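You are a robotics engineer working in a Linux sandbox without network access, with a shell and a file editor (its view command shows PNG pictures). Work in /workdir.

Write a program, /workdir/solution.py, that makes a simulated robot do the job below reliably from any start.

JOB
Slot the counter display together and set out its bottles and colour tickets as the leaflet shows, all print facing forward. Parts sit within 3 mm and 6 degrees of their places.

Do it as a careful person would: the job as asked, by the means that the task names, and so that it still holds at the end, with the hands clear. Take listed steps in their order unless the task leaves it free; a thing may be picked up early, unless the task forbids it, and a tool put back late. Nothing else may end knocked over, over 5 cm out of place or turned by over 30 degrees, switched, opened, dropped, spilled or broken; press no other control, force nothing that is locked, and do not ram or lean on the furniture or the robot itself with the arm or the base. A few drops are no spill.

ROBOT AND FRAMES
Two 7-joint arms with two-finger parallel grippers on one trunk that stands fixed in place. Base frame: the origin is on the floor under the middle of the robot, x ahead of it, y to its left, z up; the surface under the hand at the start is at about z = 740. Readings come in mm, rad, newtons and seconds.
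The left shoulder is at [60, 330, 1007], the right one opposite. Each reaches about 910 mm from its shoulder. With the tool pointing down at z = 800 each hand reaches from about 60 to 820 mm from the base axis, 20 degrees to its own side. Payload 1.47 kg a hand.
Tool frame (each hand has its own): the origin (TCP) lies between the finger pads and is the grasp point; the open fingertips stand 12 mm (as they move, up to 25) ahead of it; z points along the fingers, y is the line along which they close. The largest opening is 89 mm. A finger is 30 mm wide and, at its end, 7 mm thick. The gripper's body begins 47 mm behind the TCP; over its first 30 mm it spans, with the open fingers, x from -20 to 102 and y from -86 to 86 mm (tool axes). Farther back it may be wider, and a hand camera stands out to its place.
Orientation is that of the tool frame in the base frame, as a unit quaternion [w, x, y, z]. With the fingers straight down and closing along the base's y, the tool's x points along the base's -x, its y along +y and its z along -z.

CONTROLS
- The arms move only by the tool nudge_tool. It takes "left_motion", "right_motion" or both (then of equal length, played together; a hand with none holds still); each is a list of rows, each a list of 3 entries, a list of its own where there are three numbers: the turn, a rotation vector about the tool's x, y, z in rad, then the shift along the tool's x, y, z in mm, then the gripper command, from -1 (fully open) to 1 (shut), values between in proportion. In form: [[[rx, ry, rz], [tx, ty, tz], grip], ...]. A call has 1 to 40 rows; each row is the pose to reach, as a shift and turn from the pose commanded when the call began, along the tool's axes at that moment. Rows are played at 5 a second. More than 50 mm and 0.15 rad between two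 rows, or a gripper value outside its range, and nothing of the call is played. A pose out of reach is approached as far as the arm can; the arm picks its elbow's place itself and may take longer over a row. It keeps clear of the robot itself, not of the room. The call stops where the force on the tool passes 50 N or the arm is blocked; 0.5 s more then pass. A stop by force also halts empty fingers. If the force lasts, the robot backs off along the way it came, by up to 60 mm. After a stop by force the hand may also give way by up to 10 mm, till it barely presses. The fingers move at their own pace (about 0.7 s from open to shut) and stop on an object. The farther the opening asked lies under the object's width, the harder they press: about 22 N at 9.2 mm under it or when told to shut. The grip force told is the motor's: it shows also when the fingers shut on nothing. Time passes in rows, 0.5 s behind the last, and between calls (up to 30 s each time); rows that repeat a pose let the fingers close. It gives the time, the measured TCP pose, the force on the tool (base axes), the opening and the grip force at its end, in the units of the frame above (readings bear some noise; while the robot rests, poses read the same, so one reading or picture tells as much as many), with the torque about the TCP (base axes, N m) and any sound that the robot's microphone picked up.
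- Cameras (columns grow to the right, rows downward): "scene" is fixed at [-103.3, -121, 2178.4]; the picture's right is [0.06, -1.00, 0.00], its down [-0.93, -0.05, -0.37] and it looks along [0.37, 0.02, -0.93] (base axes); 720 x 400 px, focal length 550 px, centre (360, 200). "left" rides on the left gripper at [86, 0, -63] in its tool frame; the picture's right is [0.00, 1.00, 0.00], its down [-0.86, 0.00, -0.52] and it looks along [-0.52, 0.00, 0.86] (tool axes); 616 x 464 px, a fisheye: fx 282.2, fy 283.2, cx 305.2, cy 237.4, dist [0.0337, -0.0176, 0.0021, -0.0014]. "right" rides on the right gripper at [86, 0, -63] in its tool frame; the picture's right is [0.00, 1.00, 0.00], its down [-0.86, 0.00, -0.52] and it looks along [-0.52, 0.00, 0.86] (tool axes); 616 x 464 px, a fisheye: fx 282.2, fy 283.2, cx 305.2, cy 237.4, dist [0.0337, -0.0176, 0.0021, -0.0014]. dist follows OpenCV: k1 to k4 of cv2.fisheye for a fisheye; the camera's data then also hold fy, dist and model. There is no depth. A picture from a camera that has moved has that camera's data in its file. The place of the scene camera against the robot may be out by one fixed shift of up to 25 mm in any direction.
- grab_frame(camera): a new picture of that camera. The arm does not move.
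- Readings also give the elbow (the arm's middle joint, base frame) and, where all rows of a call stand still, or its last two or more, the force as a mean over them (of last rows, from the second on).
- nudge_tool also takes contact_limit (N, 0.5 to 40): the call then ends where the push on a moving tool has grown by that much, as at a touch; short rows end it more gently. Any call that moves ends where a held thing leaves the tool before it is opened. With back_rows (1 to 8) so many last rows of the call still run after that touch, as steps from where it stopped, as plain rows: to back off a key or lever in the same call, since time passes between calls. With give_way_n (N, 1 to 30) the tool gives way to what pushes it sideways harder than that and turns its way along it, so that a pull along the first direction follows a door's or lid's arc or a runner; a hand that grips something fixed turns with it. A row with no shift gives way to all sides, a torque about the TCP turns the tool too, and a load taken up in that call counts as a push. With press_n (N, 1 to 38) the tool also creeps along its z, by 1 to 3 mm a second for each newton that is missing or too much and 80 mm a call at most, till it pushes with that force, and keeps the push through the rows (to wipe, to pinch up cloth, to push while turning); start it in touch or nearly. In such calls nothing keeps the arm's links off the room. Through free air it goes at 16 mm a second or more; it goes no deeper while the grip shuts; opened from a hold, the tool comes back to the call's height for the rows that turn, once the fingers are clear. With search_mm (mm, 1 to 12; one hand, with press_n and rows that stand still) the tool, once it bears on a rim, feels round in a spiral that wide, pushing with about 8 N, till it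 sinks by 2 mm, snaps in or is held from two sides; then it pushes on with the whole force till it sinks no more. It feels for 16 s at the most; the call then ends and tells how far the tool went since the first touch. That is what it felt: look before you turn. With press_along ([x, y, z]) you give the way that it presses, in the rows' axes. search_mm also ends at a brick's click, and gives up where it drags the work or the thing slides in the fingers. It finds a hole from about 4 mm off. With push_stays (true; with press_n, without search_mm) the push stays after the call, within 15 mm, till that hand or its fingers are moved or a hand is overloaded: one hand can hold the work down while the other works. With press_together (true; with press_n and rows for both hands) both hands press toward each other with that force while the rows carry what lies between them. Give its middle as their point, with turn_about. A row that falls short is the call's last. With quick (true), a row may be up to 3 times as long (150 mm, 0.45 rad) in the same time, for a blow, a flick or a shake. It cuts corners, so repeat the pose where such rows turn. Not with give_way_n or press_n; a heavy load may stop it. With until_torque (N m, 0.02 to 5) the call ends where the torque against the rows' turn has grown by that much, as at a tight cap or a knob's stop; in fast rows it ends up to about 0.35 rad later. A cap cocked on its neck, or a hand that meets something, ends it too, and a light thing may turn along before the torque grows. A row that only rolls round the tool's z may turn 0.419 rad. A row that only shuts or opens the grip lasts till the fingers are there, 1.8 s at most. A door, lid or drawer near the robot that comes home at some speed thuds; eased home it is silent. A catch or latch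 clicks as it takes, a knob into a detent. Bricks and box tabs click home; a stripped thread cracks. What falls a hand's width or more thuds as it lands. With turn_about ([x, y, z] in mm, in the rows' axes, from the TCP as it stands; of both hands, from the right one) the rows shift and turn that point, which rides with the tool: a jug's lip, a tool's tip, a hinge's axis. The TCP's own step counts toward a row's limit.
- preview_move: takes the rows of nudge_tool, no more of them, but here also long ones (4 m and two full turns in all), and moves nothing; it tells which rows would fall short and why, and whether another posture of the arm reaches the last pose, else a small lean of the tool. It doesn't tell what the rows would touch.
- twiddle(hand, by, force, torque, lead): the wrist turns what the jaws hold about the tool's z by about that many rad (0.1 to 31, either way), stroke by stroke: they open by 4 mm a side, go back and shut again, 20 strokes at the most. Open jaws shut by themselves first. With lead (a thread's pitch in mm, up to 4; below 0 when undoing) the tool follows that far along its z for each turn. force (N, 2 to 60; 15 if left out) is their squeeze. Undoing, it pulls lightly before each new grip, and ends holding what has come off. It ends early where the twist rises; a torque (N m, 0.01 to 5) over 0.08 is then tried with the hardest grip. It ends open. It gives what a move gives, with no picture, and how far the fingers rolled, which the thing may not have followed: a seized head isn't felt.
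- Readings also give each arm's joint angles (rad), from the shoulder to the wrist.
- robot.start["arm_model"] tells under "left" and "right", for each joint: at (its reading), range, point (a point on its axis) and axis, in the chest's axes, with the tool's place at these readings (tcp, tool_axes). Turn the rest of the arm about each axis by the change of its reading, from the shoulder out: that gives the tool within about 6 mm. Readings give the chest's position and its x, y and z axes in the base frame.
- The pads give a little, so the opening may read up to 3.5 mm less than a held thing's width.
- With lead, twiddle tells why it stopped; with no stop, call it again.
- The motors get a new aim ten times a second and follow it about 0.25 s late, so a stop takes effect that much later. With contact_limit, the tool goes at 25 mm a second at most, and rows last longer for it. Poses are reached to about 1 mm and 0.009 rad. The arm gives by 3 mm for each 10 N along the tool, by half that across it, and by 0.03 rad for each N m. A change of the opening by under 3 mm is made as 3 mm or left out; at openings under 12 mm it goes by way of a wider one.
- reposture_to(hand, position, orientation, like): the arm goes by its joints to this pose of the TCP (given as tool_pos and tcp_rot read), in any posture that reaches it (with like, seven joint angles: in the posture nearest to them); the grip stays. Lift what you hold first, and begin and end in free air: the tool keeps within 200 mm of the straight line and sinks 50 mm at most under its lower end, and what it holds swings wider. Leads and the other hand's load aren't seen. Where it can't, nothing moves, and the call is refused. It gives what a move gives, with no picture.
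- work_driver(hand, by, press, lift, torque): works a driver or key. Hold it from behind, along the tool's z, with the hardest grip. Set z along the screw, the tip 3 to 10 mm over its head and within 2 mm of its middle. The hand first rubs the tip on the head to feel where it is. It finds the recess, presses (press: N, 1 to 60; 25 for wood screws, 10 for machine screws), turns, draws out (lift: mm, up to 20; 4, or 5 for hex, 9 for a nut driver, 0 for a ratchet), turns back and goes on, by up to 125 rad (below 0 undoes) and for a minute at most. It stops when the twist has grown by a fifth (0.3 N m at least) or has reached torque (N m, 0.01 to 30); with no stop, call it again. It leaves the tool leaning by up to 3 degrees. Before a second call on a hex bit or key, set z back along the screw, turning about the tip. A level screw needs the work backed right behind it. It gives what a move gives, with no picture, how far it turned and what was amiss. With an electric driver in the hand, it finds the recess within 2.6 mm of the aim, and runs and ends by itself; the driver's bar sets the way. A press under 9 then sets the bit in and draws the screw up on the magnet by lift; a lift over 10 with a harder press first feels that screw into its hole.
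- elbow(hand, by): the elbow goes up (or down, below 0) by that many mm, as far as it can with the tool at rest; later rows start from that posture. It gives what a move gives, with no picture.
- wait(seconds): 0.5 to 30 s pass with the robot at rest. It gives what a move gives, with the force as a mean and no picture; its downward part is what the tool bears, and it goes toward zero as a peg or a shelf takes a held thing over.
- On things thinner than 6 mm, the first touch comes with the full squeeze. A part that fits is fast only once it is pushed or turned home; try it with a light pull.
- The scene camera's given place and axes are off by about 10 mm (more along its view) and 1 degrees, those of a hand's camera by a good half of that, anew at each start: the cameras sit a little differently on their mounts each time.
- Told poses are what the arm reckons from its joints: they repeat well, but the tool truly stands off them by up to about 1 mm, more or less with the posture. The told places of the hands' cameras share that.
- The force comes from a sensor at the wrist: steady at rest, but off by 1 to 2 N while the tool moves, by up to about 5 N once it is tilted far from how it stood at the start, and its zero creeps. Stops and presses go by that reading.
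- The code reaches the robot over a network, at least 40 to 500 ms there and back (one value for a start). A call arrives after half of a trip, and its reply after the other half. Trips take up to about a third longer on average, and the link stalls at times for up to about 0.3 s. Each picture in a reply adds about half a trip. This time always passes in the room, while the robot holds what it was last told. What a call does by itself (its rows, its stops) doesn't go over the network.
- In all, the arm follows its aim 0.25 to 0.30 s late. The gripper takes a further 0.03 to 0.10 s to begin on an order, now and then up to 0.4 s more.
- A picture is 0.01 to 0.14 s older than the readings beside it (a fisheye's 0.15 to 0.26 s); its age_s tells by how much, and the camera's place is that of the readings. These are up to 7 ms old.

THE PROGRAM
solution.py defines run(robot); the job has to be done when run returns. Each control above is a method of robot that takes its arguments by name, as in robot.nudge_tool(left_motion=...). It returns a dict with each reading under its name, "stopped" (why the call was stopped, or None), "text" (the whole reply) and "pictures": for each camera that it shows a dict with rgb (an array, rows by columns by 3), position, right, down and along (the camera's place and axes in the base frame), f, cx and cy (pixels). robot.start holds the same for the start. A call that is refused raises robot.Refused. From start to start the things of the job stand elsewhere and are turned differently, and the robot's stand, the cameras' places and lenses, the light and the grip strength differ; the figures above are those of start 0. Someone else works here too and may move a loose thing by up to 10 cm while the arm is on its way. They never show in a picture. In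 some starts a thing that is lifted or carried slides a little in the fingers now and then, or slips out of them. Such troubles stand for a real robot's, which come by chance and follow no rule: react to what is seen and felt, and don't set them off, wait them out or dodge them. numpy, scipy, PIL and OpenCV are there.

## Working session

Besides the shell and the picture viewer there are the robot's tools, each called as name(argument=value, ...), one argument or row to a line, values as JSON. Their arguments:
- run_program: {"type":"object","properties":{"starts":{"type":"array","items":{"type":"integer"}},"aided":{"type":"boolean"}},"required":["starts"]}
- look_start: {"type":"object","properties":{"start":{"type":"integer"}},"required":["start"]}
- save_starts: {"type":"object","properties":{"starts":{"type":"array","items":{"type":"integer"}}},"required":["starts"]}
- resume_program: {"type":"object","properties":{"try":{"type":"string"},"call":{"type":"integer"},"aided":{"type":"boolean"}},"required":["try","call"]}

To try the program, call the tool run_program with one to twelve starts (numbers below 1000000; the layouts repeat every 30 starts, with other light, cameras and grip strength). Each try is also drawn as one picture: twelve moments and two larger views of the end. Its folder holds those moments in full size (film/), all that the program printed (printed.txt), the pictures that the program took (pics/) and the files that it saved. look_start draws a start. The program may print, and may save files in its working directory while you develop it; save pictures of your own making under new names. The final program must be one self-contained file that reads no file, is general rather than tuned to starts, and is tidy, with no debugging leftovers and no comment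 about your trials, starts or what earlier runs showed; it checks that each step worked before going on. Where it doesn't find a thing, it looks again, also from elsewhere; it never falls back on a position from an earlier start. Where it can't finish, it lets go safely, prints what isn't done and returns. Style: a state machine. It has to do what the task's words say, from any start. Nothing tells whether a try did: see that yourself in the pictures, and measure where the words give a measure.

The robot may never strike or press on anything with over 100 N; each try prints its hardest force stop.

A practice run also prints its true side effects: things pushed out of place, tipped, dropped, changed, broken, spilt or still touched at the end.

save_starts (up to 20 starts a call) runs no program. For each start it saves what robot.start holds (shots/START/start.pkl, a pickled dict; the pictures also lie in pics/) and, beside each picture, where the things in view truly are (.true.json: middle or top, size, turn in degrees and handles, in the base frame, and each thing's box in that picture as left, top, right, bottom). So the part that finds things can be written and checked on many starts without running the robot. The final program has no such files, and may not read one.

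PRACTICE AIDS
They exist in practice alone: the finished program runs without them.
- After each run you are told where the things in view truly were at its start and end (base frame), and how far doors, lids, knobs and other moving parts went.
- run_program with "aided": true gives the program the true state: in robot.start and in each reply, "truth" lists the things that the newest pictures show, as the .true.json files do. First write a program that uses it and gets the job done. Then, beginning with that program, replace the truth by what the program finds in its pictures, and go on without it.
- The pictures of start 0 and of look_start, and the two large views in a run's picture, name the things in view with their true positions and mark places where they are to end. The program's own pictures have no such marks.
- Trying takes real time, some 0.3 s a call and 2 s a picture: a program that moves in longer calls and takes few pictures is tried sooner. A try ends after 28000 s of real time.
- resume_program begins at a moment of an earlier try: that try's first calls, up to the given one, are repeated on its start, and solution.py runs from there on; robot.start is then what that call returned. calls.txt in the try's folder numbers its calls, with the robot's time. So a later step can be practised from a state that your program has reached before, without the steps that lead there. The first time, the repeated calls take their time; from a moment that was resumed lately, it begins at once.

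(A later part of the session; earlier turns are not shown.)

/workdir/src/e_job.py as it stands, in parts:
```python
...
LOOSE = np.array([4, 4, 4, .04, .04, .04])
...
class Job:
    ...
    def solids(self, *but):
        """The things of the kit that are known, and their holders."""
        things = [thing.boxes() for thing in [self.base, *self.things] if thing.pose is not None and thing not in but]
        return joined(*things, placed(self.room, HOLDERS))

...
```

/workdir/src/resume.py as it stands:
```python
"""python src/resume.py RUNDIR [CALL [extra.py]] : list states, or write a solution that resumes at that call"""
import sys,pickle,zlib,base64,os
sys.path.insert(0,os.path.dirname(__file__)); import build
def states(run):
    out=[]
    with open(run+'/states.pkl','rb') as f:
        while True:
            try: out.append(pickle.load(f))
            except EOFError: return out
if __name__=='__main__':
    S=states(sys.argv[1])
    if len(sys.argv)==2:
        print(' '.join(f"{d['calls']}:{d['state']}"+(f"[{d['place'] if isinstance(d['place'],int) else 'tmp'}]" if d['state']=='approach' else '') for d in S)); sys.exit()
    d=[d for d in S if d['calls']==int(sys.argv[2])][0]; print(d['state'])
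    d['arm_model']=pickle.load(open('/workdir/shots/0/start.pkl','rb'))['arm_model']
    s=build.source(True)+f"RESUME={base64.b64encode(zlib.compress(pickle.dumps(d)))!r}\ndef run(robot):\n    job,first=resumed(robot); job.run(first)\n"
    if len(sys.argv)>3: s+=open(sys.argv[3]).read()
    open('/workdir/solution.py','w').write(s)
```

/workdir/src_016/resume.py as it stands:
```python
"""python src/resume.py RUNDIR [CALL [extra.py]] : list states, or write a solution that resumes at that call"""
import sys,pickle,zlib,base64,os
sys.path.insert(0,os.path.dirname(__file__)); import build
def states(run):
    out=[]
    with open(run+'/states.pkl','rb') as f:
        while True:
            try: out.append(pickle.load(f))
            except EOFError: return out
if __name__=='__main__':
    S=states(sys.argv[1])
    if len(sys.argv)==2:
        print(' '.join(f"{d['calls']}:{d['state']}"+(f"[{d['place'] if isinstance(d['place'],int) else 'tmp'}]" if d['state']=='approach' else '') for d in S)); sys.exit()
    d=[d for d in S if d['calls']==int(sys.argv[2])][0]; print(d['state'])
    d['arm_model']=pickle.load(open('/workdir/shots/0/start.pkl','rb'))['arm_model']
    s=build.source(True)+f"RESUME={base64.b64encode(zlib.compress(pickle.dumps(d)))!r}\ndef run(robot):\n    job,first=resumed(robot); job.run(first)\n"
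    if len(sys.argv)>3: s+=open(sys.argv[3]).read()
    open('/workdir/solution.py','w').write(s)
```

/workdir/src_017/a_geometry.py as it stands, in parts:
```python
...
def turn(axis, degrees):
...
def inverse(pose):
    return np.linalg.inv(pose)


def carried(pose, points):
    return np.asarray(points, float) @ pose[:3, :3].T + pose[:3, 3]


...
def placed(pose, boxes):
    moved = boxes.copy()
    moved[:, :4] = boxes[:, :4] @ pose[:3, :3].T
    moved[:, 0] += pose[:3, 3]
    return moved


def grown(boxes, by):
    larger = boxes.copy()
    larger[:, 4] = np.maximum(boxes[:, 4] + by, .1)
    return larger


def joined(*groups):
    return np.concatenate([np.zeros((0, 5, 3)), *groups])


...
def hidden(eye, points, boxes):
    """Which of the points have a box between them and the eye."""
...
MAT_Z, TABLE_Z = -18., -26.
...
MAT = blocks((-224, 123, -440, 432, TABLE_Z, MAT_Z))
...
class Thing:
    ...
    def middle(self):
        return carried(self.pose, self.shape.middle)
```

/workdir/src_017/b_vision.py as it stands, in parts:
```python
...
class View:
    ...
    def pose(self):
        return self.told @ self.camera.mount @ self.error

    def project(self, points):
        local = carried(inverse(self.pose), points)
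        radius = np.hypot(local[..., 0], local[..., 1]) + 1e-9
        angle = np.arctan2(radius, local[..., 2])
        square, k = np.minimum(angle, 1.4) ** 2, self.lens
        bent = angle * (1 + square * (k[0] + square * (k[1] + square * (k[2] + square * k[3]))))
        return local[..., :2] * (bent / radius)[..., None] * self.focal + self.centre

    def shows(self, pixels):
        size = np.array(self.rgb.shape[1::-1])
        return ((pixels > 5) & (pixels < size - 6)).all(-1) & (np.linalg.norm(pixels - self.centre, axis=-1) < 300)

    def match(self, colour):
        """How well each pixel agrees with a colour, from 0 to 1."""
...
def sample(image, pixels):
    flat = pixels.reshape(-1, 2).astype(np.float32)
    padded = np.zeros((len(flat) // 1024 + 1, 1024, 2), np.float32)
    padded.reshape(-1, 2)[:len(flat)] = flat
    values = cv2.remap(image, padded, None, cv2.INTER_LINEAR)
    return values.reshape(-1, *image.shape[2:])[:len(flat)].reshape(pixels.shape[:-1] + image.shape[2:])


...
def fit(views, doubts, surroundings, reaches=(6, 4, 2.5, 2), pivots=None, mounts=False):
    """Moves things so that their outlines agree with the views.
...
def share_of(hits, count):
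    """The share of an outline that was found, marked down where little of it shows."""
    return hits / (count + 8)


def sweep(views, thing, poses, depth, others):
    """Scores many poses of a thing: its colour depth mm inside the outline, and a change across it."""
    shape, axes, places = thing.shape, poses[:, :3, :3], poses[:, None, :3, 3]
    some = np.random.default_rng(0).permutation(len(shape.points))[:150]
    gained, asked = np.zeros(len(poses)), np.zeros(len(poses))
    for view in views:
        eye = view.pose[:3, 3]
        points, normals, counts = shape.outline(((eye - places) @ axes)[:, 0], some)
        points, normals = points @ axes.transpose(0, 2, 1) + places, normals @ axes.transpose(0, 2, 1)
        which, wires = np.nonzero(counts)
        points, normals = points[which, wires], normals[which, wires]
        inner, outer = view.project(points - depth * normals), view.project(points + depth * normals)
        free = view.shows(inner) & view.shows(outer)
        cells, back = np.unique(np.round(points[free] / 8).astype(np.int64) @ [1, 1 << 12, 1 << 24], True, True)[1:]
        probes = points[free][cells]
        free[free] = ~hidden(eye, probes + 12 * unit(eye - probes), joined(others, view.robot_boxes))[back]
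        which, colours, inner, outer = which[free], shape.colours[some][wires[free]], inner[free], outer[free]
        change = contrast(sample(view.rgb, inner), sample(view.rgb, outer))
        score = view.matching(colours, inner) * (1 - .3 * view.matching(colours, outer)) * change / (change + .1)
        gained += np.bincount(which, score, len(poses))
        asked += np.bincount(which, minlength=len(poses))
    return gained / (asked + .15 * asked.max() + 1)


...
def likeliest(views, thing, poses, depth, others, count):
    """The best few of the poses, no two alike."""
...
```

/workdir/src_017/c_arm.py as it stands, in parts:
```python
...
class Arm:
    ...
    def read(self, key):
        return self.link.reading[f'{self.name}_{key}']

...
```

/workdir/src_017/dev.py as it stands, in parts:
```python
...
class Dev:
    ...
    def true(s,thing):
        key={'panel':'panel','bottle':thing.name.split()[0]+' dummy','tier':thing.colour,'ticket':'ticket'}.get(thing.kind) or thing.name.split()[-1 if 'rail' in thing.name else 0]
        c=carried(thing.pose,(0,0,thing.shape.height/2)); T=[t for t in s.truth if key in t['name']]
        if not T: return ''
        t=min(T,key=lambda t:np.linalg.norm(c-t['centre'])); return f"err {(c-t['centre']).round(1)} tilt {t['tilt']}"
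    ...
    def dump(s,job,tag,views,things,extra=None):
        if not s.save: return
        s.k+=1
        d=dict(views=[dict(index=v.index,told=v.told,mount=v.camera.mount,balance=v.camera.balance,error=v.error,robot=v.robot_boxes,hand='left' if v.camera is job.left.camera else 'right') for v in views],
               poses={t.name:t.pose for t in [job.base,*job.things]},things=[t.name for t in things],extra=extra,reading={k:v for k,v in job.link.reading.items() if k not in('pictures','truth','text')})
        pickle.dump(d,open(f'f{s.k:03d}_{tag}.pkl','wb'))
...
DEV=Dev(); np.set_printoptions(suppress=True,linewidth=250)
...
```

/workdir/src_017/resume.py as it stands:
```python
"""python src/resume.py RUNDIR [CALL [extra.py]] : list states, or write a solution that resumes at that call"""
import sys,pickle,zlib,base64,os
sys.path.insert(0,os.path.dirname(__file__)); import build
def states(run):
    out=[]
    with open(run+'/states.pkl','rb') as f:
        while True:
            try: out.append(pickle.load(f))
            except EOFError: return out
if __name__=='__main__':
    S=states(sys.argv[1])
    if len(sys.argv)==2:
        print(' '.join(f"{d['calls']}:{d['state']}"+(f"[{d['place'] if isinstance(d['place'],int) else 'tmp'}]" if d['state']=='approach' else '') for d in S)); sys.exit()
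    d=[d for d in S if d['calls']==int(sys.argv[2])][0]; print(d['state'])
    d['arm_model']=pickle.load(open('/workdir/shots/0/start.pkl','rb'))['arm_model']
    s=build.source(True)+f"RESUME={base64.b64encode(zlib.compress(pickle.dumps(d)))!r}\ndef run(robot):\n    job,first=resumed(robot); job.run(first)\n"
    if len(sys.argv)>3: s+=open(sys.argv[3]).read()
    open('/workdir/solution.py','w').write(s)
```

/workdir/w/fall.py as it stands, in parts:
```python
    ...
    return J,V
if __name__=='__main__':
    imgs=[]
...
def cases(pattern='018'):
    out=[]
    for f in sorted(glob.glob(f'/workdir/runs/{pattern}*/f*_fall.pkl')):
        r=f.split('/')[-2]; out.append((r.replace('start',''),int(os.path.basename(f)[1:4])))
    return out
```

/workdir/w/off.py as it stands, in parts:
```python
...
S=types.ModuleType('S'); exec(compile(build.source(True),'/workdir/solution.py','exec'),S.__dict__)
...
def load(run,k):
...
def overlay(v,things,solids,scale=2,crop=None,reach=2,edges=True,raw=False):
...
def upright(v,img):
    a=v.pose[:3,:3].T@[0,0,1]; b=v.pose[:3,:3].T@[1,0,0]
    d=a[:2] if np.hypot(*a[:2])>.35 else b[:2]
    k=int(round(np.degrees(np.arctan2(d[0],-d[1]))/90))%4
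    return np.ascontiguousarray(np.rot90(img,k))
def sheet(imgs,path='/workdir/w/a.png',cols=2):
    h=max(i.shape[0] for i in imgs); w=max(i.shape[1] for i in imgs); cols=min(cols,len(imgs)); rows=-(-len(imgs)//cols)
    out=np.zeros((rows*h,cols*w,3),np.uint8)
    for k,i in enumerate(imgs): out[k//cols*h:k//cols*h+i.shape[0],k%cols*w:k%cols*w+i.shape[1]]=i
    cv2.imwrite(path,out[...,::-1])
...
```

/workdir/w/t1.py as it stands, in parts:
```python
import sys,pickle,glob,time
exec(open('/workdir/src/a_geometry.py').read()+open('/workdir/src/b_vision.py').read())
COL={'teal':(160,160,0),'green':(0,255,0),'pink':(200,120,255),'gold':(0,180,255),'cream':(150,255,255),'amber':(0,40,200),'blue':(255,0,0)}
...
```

View /workdir/w/a.png

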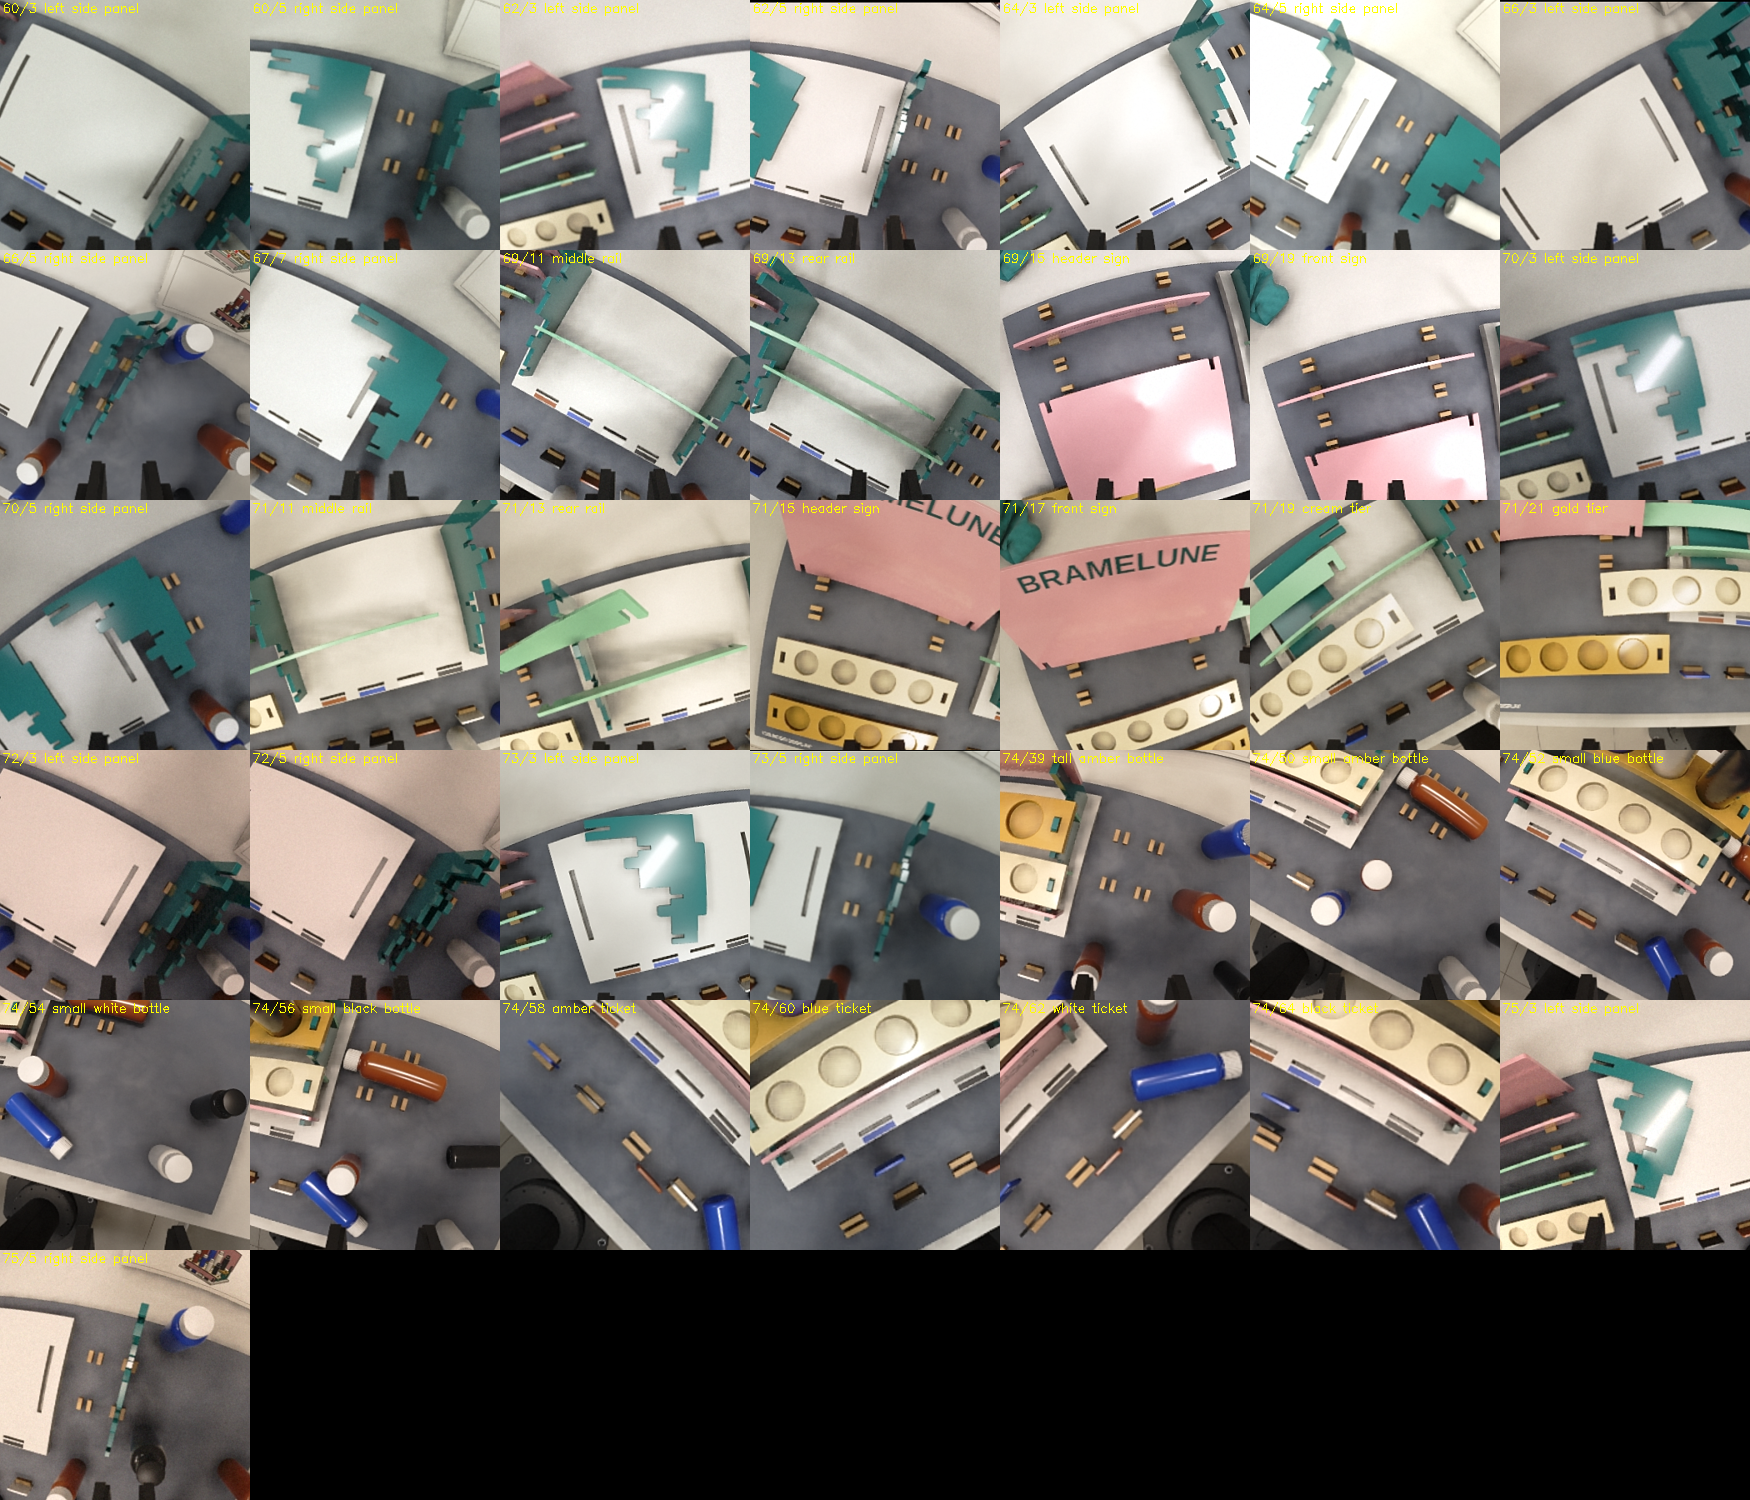

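```bash
cd /workdir; python - <<'E'
p='src/b_vision.py'; s=open(p).read()
s=s.replace("def sweep(views, thing, poses, depth, others):","def sweep(views, thing, poses, depth, others, count=150):").replace("permutation(len(shape.points))[:150]","permutation(len(shape.points))[:count]")
s+='''

def hull(views, colour, points, others):
    """Which points show the colour in nearly all views that see them, and which are seen too little to tell."""
    pixels = [view.project(points) for view in views]
    shown = np.array([view.shows(there) for view, there in zip(views, pixels)])
    agree = shown & [sample(cv2.dilate(np.maximum(view.match(colour), view.glare * (colour != 'white') * near(view.match(colour))), np.ones((3, 3))), there) > .4
                     for view, there in zip(views, pixels)]
    for part in np.array_split(np.nonzero(agree.any(0))[0], 1 + agree.any(0).sum() // 8000):
        for k, view in enumerate(views):
            shown[k, part] &= ~hidden(view.pose[:3, 3], points[part], joined(others, view.robot_boxes))
    agree, shown = (agree & shown).sum(0), shown.sum(0)
    return (agree >= 2) & (agree > .7 * shown)


def near(match):
    return cv2.dilate(match, np.ones((25, 25))) > .6


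def jostled(poses, middle, size, angle, chance):
    """The poses, each moved at random by about size, and turned about its middle."""
    scale = chance.choice((.3, 1, 1, 2.5), (len(poses), 1))
    turns = Rotation.from_rotvec(chance.normal(0, 1, (len(poses), 3)) * angle * scale).as_matrix()
    moved = poses.copy()
    moved[:, :3, :3] = poses[:, :3, :3] @ turns
    moved[:, :3, 3] += (poses - moved)[:, :3, :3] @ middle + chance.normal(0, size, (len(poses), 3)) * scale
    return moved
'''
open(p,'w').write(s)
E
cat > w/v1.py <<'E'
from fall import *
from scipy.ndimage import distance_transform_edt
from scipy.spatial.transform import Rotation
def tumbled(J,thing,views,point,log=print):
    t0=time.time(); chance=np.random.default_rng(0); shape=thing.shape; others=J.solids(thing); step=4.
    corner=np.r_[carried(inverse(J.room),point)[:2]-260,TABLE_Z]
    size=(130,130,60); cells=np.indices(size).reshape(3,-1).T; pts=carried(J.room,corner+step*cells)
    H=hull(views,thing.colour,pts,joined(grown(others,-.5),placed(J.room,MAT)))
    idx=np.nonzero(H)[0]
    if not len(idx): return []
    far=step*distance_transform_edt(~H.reshape(size)); t1=time.time()
    body=shape.points[shape.colours==thing.colour].astype(float); body=body[chance.permutation(len(body))[:40]]
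    half=np.ptp(shape.points,axis=0)/2+[thing.diameter/2,thing.diameter/2,0]*np.array(0.)
    rests=np.array([np.eye(4),turn('x',180),turn('x',90),turn('x',-90),turn('y',90),turn('y',-90)])[:,:3,:3]
    odds=np.repeat(half[[2,1,0]]**-.7,2); odds[0]=odds.max()
    N=200000
    tilt=chance.normal(0,1,(N,3))*chance.choice((.01,.15,.5),(N,1)); 
    axes=Rotation.from_rotvec(tilt).as_matrix()@Rotation.from_rotvec(chance.uniform(0,2*np.pi,(N,1))*[0,0,1]).as_matrix()@rests[chance.choice(6,N,p=odds/odds.sum())]
    poses=np.tile(np.eye(4),(N,1,1)); poses[:,:3,:3]=axes; poses[:,:3,3]=corner+step*cells[chance.choice(idx,N)]+chance.uniform(-2,2,(N,3))-axes@shape.middle
    def hs(P):
        out=[]
        for k in range(0,len(P),20000):
            Q=P[k:k+20000]; p=body@Q[:,:3,:3].transpose(0,2,1)+Q[:,None,:3,3]
            c=np.clip(np.round((p-corner)/step).astype(int),0,np.array(size)-1)
            out.append(-np.minimum(far[c[...,0],c[...,1],c[...,2]],25).mean(1)-np.maximum(0,TABLE_Z-p[...,2].min(1)))
        return np.concatenate(out)
    def thin(P,sc,n,cell):
        P=P[np.argsort(-sc)[:40*n]]
        key=np.c_[np.round((P[:,:3,:3]@shape.middle+P[:,:3,3])/cell),np.round(P[:,:3,1:3].reshape(-1,6)*half.max()/cell/1.5)]
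        return P[np.sort(np.unique(key,axis=0,return_index=True)[1])[:n]]
    angle=1/np.maximum(np.array([max(half[1],half[2]),max(half[0],half[2]),max(half[0],half[1])]),20)
    for sz in (10,7,5,3):
        poses=thin(poses,hs(poses),3000,sz*1.5); poses=np.concatenate([poses,jostled(np.repeat(poses,12,0),shape.middle,sz*.6,angle*sz,chance)])
    poses=J.room@thin(poses,hs(poses),6000,4); t2=time.time()
    for depth,n in ((5,300),(4,200),(3,120),(2.5,80),(2,60)):
        sc=np.concatenate([sweep(views,thing,poses[k:k+3000],depth,others,60) for k in range(0,len(poses),3000)])
        poses=thin(poses,sc,n,2.5*depth); poses=np.concatenate([poses,jostled(np.repeat(poses,12,0),shape.middle,depth*.45,angle*depth*.7,chance)])
    seeds=likeliest(views,thing,poses,2,others,4); t3=time.time(); R=[]
    for seed in seeds:
        thing.pose=seed; h,c=fit(views,{thing:LOOSE},J.solids)[thing]; R.append((share_of(h,c),h-.4*c,thing.pose)); thing.pose=None
    log('   hull',len(idx),'t',round(t1-t0),round(t2-t1),round(t3-t2),round(time.time()-t3),[(round(float(a),2),round(float(b))) for a,b,_ in R],end=' ')
    return R
if __name__=='__main__':
    C=cases(); sel=[int(a) for a in sys.argv[1:]] or range(len(C)); out={}
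    for i in sel:
        run,k=C[i]; J,V,T,d=load(run,k); t=T[0]; print(i,run,k,t.name,end=' ')
        for o in J.things:
            if o.pose is not None and o is not t and run in('018_71',) and 0: pass
        R=tumbled(J,t,V,d['extra']['last'])
        if R:
            t.pose=max(R,key=lambda r:r[1])[2]; S.DEV.truth=d['extra']['truth']; out[i]=t.pose
            print(S.DEV.true(t),'mine',round(np.degrees(np.arccos(t.pose[2,2]))),flush=True)
        else: print('none')
    pickle.dump(out,open(f'v1_{sel[0]}.pkl','wb'))
E
cd w; (OMP_NUM_THREADS=1 python v1.py 0 2 4 6 9 11 13 15 17 19 21 25 30 32 > o1.txt 2>&1 &) ; OMP_NUM_THREADS=1 python v1.py 1 3 5 8 10 12 14 16 18 20 26 27 31 33 > o2.txt 2>&1; sleep 20; sort -n o1.txt o2.txt | cut -c1-200
```

```text
0 018_60 3 left side panel    hull 14296 t 5 4 7 1 [(0.81, 282), (0.75, 142), (0.74, 144), (0.7, 208)] err [-0.   1.  -1.5] tilt 0 mine 0
1 018_60 5 right side panel    hull 14113 t 4 4 6 1 [(0.83, 333), (0.82, 280), (0.82, 280), (0.84, 339)] err [-0.1 -0.2 -1.9] tilt 90 mine 90
2 018_62 3 left side panel    hull 9418 t 3 2 3 0 [(0.83, 321), (0.83, 322), (0.84, 324), (0.83, 325)] err [-0.3 -0.1 -1.5] tilt 90 mine 90
3 018_62 5 right side panel    hull 11669 t 4 3 3 1 [(0.9, 205), (0.91, 240), (0.81, 107), (0.9, 205)] err [-0.2  0.1 -2.4] tilt 90 mine 91
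4 018_64 3 left side panel    hull 7229 t 3 1 3 0 [(0.59, 68), (0.62, 74), (0.61, 76), (0.57, 55)] err [114.6 384.4  63. ] tilt 0 mine 81
5 018_64 5 right side panel    hull 11050 t 3 3 7 0 [(0.7, 147), (0.66, 174), (0.67, 186), (0.69, 139)] err [ 1.  -0.2 -0.4] tilt 0 mine 0
6 018_66 3 left side panel    hull 10463 t 3 1 4 0 [(0.86, 291), (0.68, 96), (0.87, 300), (0.85, 289)] err [-0.4  0.6 -0.7] tilt 22 mine 21
8 018_67 7 right side panel    hull 14742 t 3 1 3 0 [(0.78, 288), (0.78, 289), (0.78, 289), (0.71, 236)] err [ 0.6 -0.8 -0.6] tilt 82 mine 82
9 018_69 11 middle rail    hull 2908 t 2 1 3 0 [(0.85, 214), (0.88, 244), (0.89, 246), (0.86, 216)] err [0.4 1.  0.4] tilt 4 mine 4
10 018_69 13 rear rail    hull 5090 t 2 2 3 0 [(0.91, 254), (0.91, 254), (0.88, 240), (0.88, 240)] err [0.4 0.1 0.1] tilt 4 mine 4
11 018_69 15 header sign    hull 36807 t 3 1 3 0 [(0.89, 343), (0.89, 345), (0.84, 294), (0.84, 296)] err [0.  0.5 0.4] tilt 90 mine 90
12 018_69 19 front sign    hull 44868 t 2 2 4 0 [(0.53, 72), (0.44, 23), (0.44, 22), (0.44, 21)] err [-101.1   -1.4   -7. ] tilt 0 mine 93
13 018_70 3 left side panel    hull 10563 t 2 2 3 0 [(0.86, 362), (0.87, 374), (0.86, 365), (0.64, 183)] err [-0.   0.4 -1. ] tilt 90 mine 90
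14 018_70 5 right side panel    hull 17140 t 2 1 3 0 [(0.83, 328), (0.9, 304), (0.81, 317), (0.83, 329)] err [ 0.8  0.1 -1.1] tilt 82 mine 81
15 018_71 11 middle rail    hull 6868 t 3 3 5 0 [(0.88, 258), (0.88, 255), (0.83, 252), (0.79, 214)] err [0.6 0.4 0.2] tilt 11 mine 11
16 018_71 13 rear rail    hull 11313 t 4 2 3 0 [(0.83, 189), (0.83, 189), (0.8, 175), (0.8, 176)] err [ 0.6  0.3 -0.4] tilt 50 mine 49
17 018_71 15 header sign    hull 105668 t 1 1 2 0 [(0.34, -16), (0.23, -40), (0.43, 13), (0.37, -7)] err [184.2   4.7 -22.6] tilt 29 mine 76
18 018_71 17 front sign    hull 64606 t 1 2 3 0 [(0.58, 63), (0.5, 37), (0.58, 64), (0.58, 62)] err [-21.4  -0.8   4.5] tilt 7 mine 37
19 018_71 19 cream tier    hull 146978 t 6 1 5 0 [(0.29, -42), (0.03, -93), (0.3, -42), (0.03, -92)] err [209.   26.1 165.6] tilt 0 mine 90
20 018_71 21 gold tier    hull 9171 t 1 1 3 0 [(0.86, 306), (0.87, 308), (0.87, 167), (0.87, 181)] err [ 0.9  0.4 -0.6] tilt 0 mine 1
21 018_72 3 left side panel    hull 13131 t 2 2 3 0 [(0.84, 294), (0.65, 92), (0.74, 234), (0.45, 23)] err [ 0.2 -0.9 -0.2] tilt 4 mine 4
25 018_74 39 tall amber bottle    hull 5314 t 3 2 4 0 [(0.84, 217), (0.85, 223), (0.85, 220), (0.84, 216)] err [-0.9  0.3  0.4] tilt 0 mine 0
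26 018_74 50 small amber bottle    hull 6335 t 2 1 4 0 [(0.65, 103), (0.61, 85), (0.6, 84), (0.63, 97)] err [130.4 -12.  -32.5] tilt 0 mine 93
27 018_74 52 small blue bottle    hull 2448 t 2 2 3 0 [(0.86, 168), (0.86, 171), (0.86, 172), (0.86, 172)] err [-0.5  0.2  0.3] tilt 90 mine 90
30 018_74 58 amber ticket    hull 5776 t 2 1 2 0 [(0.66, 37), (0.57, 22), (0.56, 24), (0.53, 20)]  mine 82
31 018_74 60 blue ticket    hull 2779 t 2 2 3 0 [(0.58, 42), (0.47, 17), (0.54, 34), (0.49, 21)]  mine 81
32 018_74 62 white ticket    hull 453290 t 7 2 2 0 [(0.33, -14), (0.3, -20), (0.24, -30), (0.2, -39)]  mine 137
33 018_74 64 black ticket    hull 59678 t 6 1 3 0 [(0.48, 23), (0.31, -14), (0.31, -17), (0.32, -12)]  mine 76
```

```bash
cd /workdir/w; cat > z3.py <<'E'
from fall import *
C=cases(); P={}
for f in glob.glob('v1_*.pkl'): P.update(pickle.load(open(f,'rb')))
imgs=[]
for i in map(int,sys.argv[1:]):
    run,k=C[i]; J,V,T,d=load(run,k); t=T[0]; t.pose=P.get(i); p=d['extra']['last'].copy(); p[2]=780
    for v in (V+V)[:5]:
        c=v.project(p); h=170 if t.kind!='ticket' else 100
        if os.environ.get('M'): v.rgb=np.repeat(v.match(t.colour)[...,None],3,2)*.6+v.rgb*.4
        imgs.append(upright(v,overlay(v,[t],J.solids,320/(2*h),[int(c[0])-h,int(c[1])-h,int(c[0])+h,int(c[1])+h])))
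sheet(imgs,cols=5)
E
M=1 python z3.py 4 17 19 33; cp a.png b.png; python z3.py 30 31 32 33
```

```text
(no output)
```

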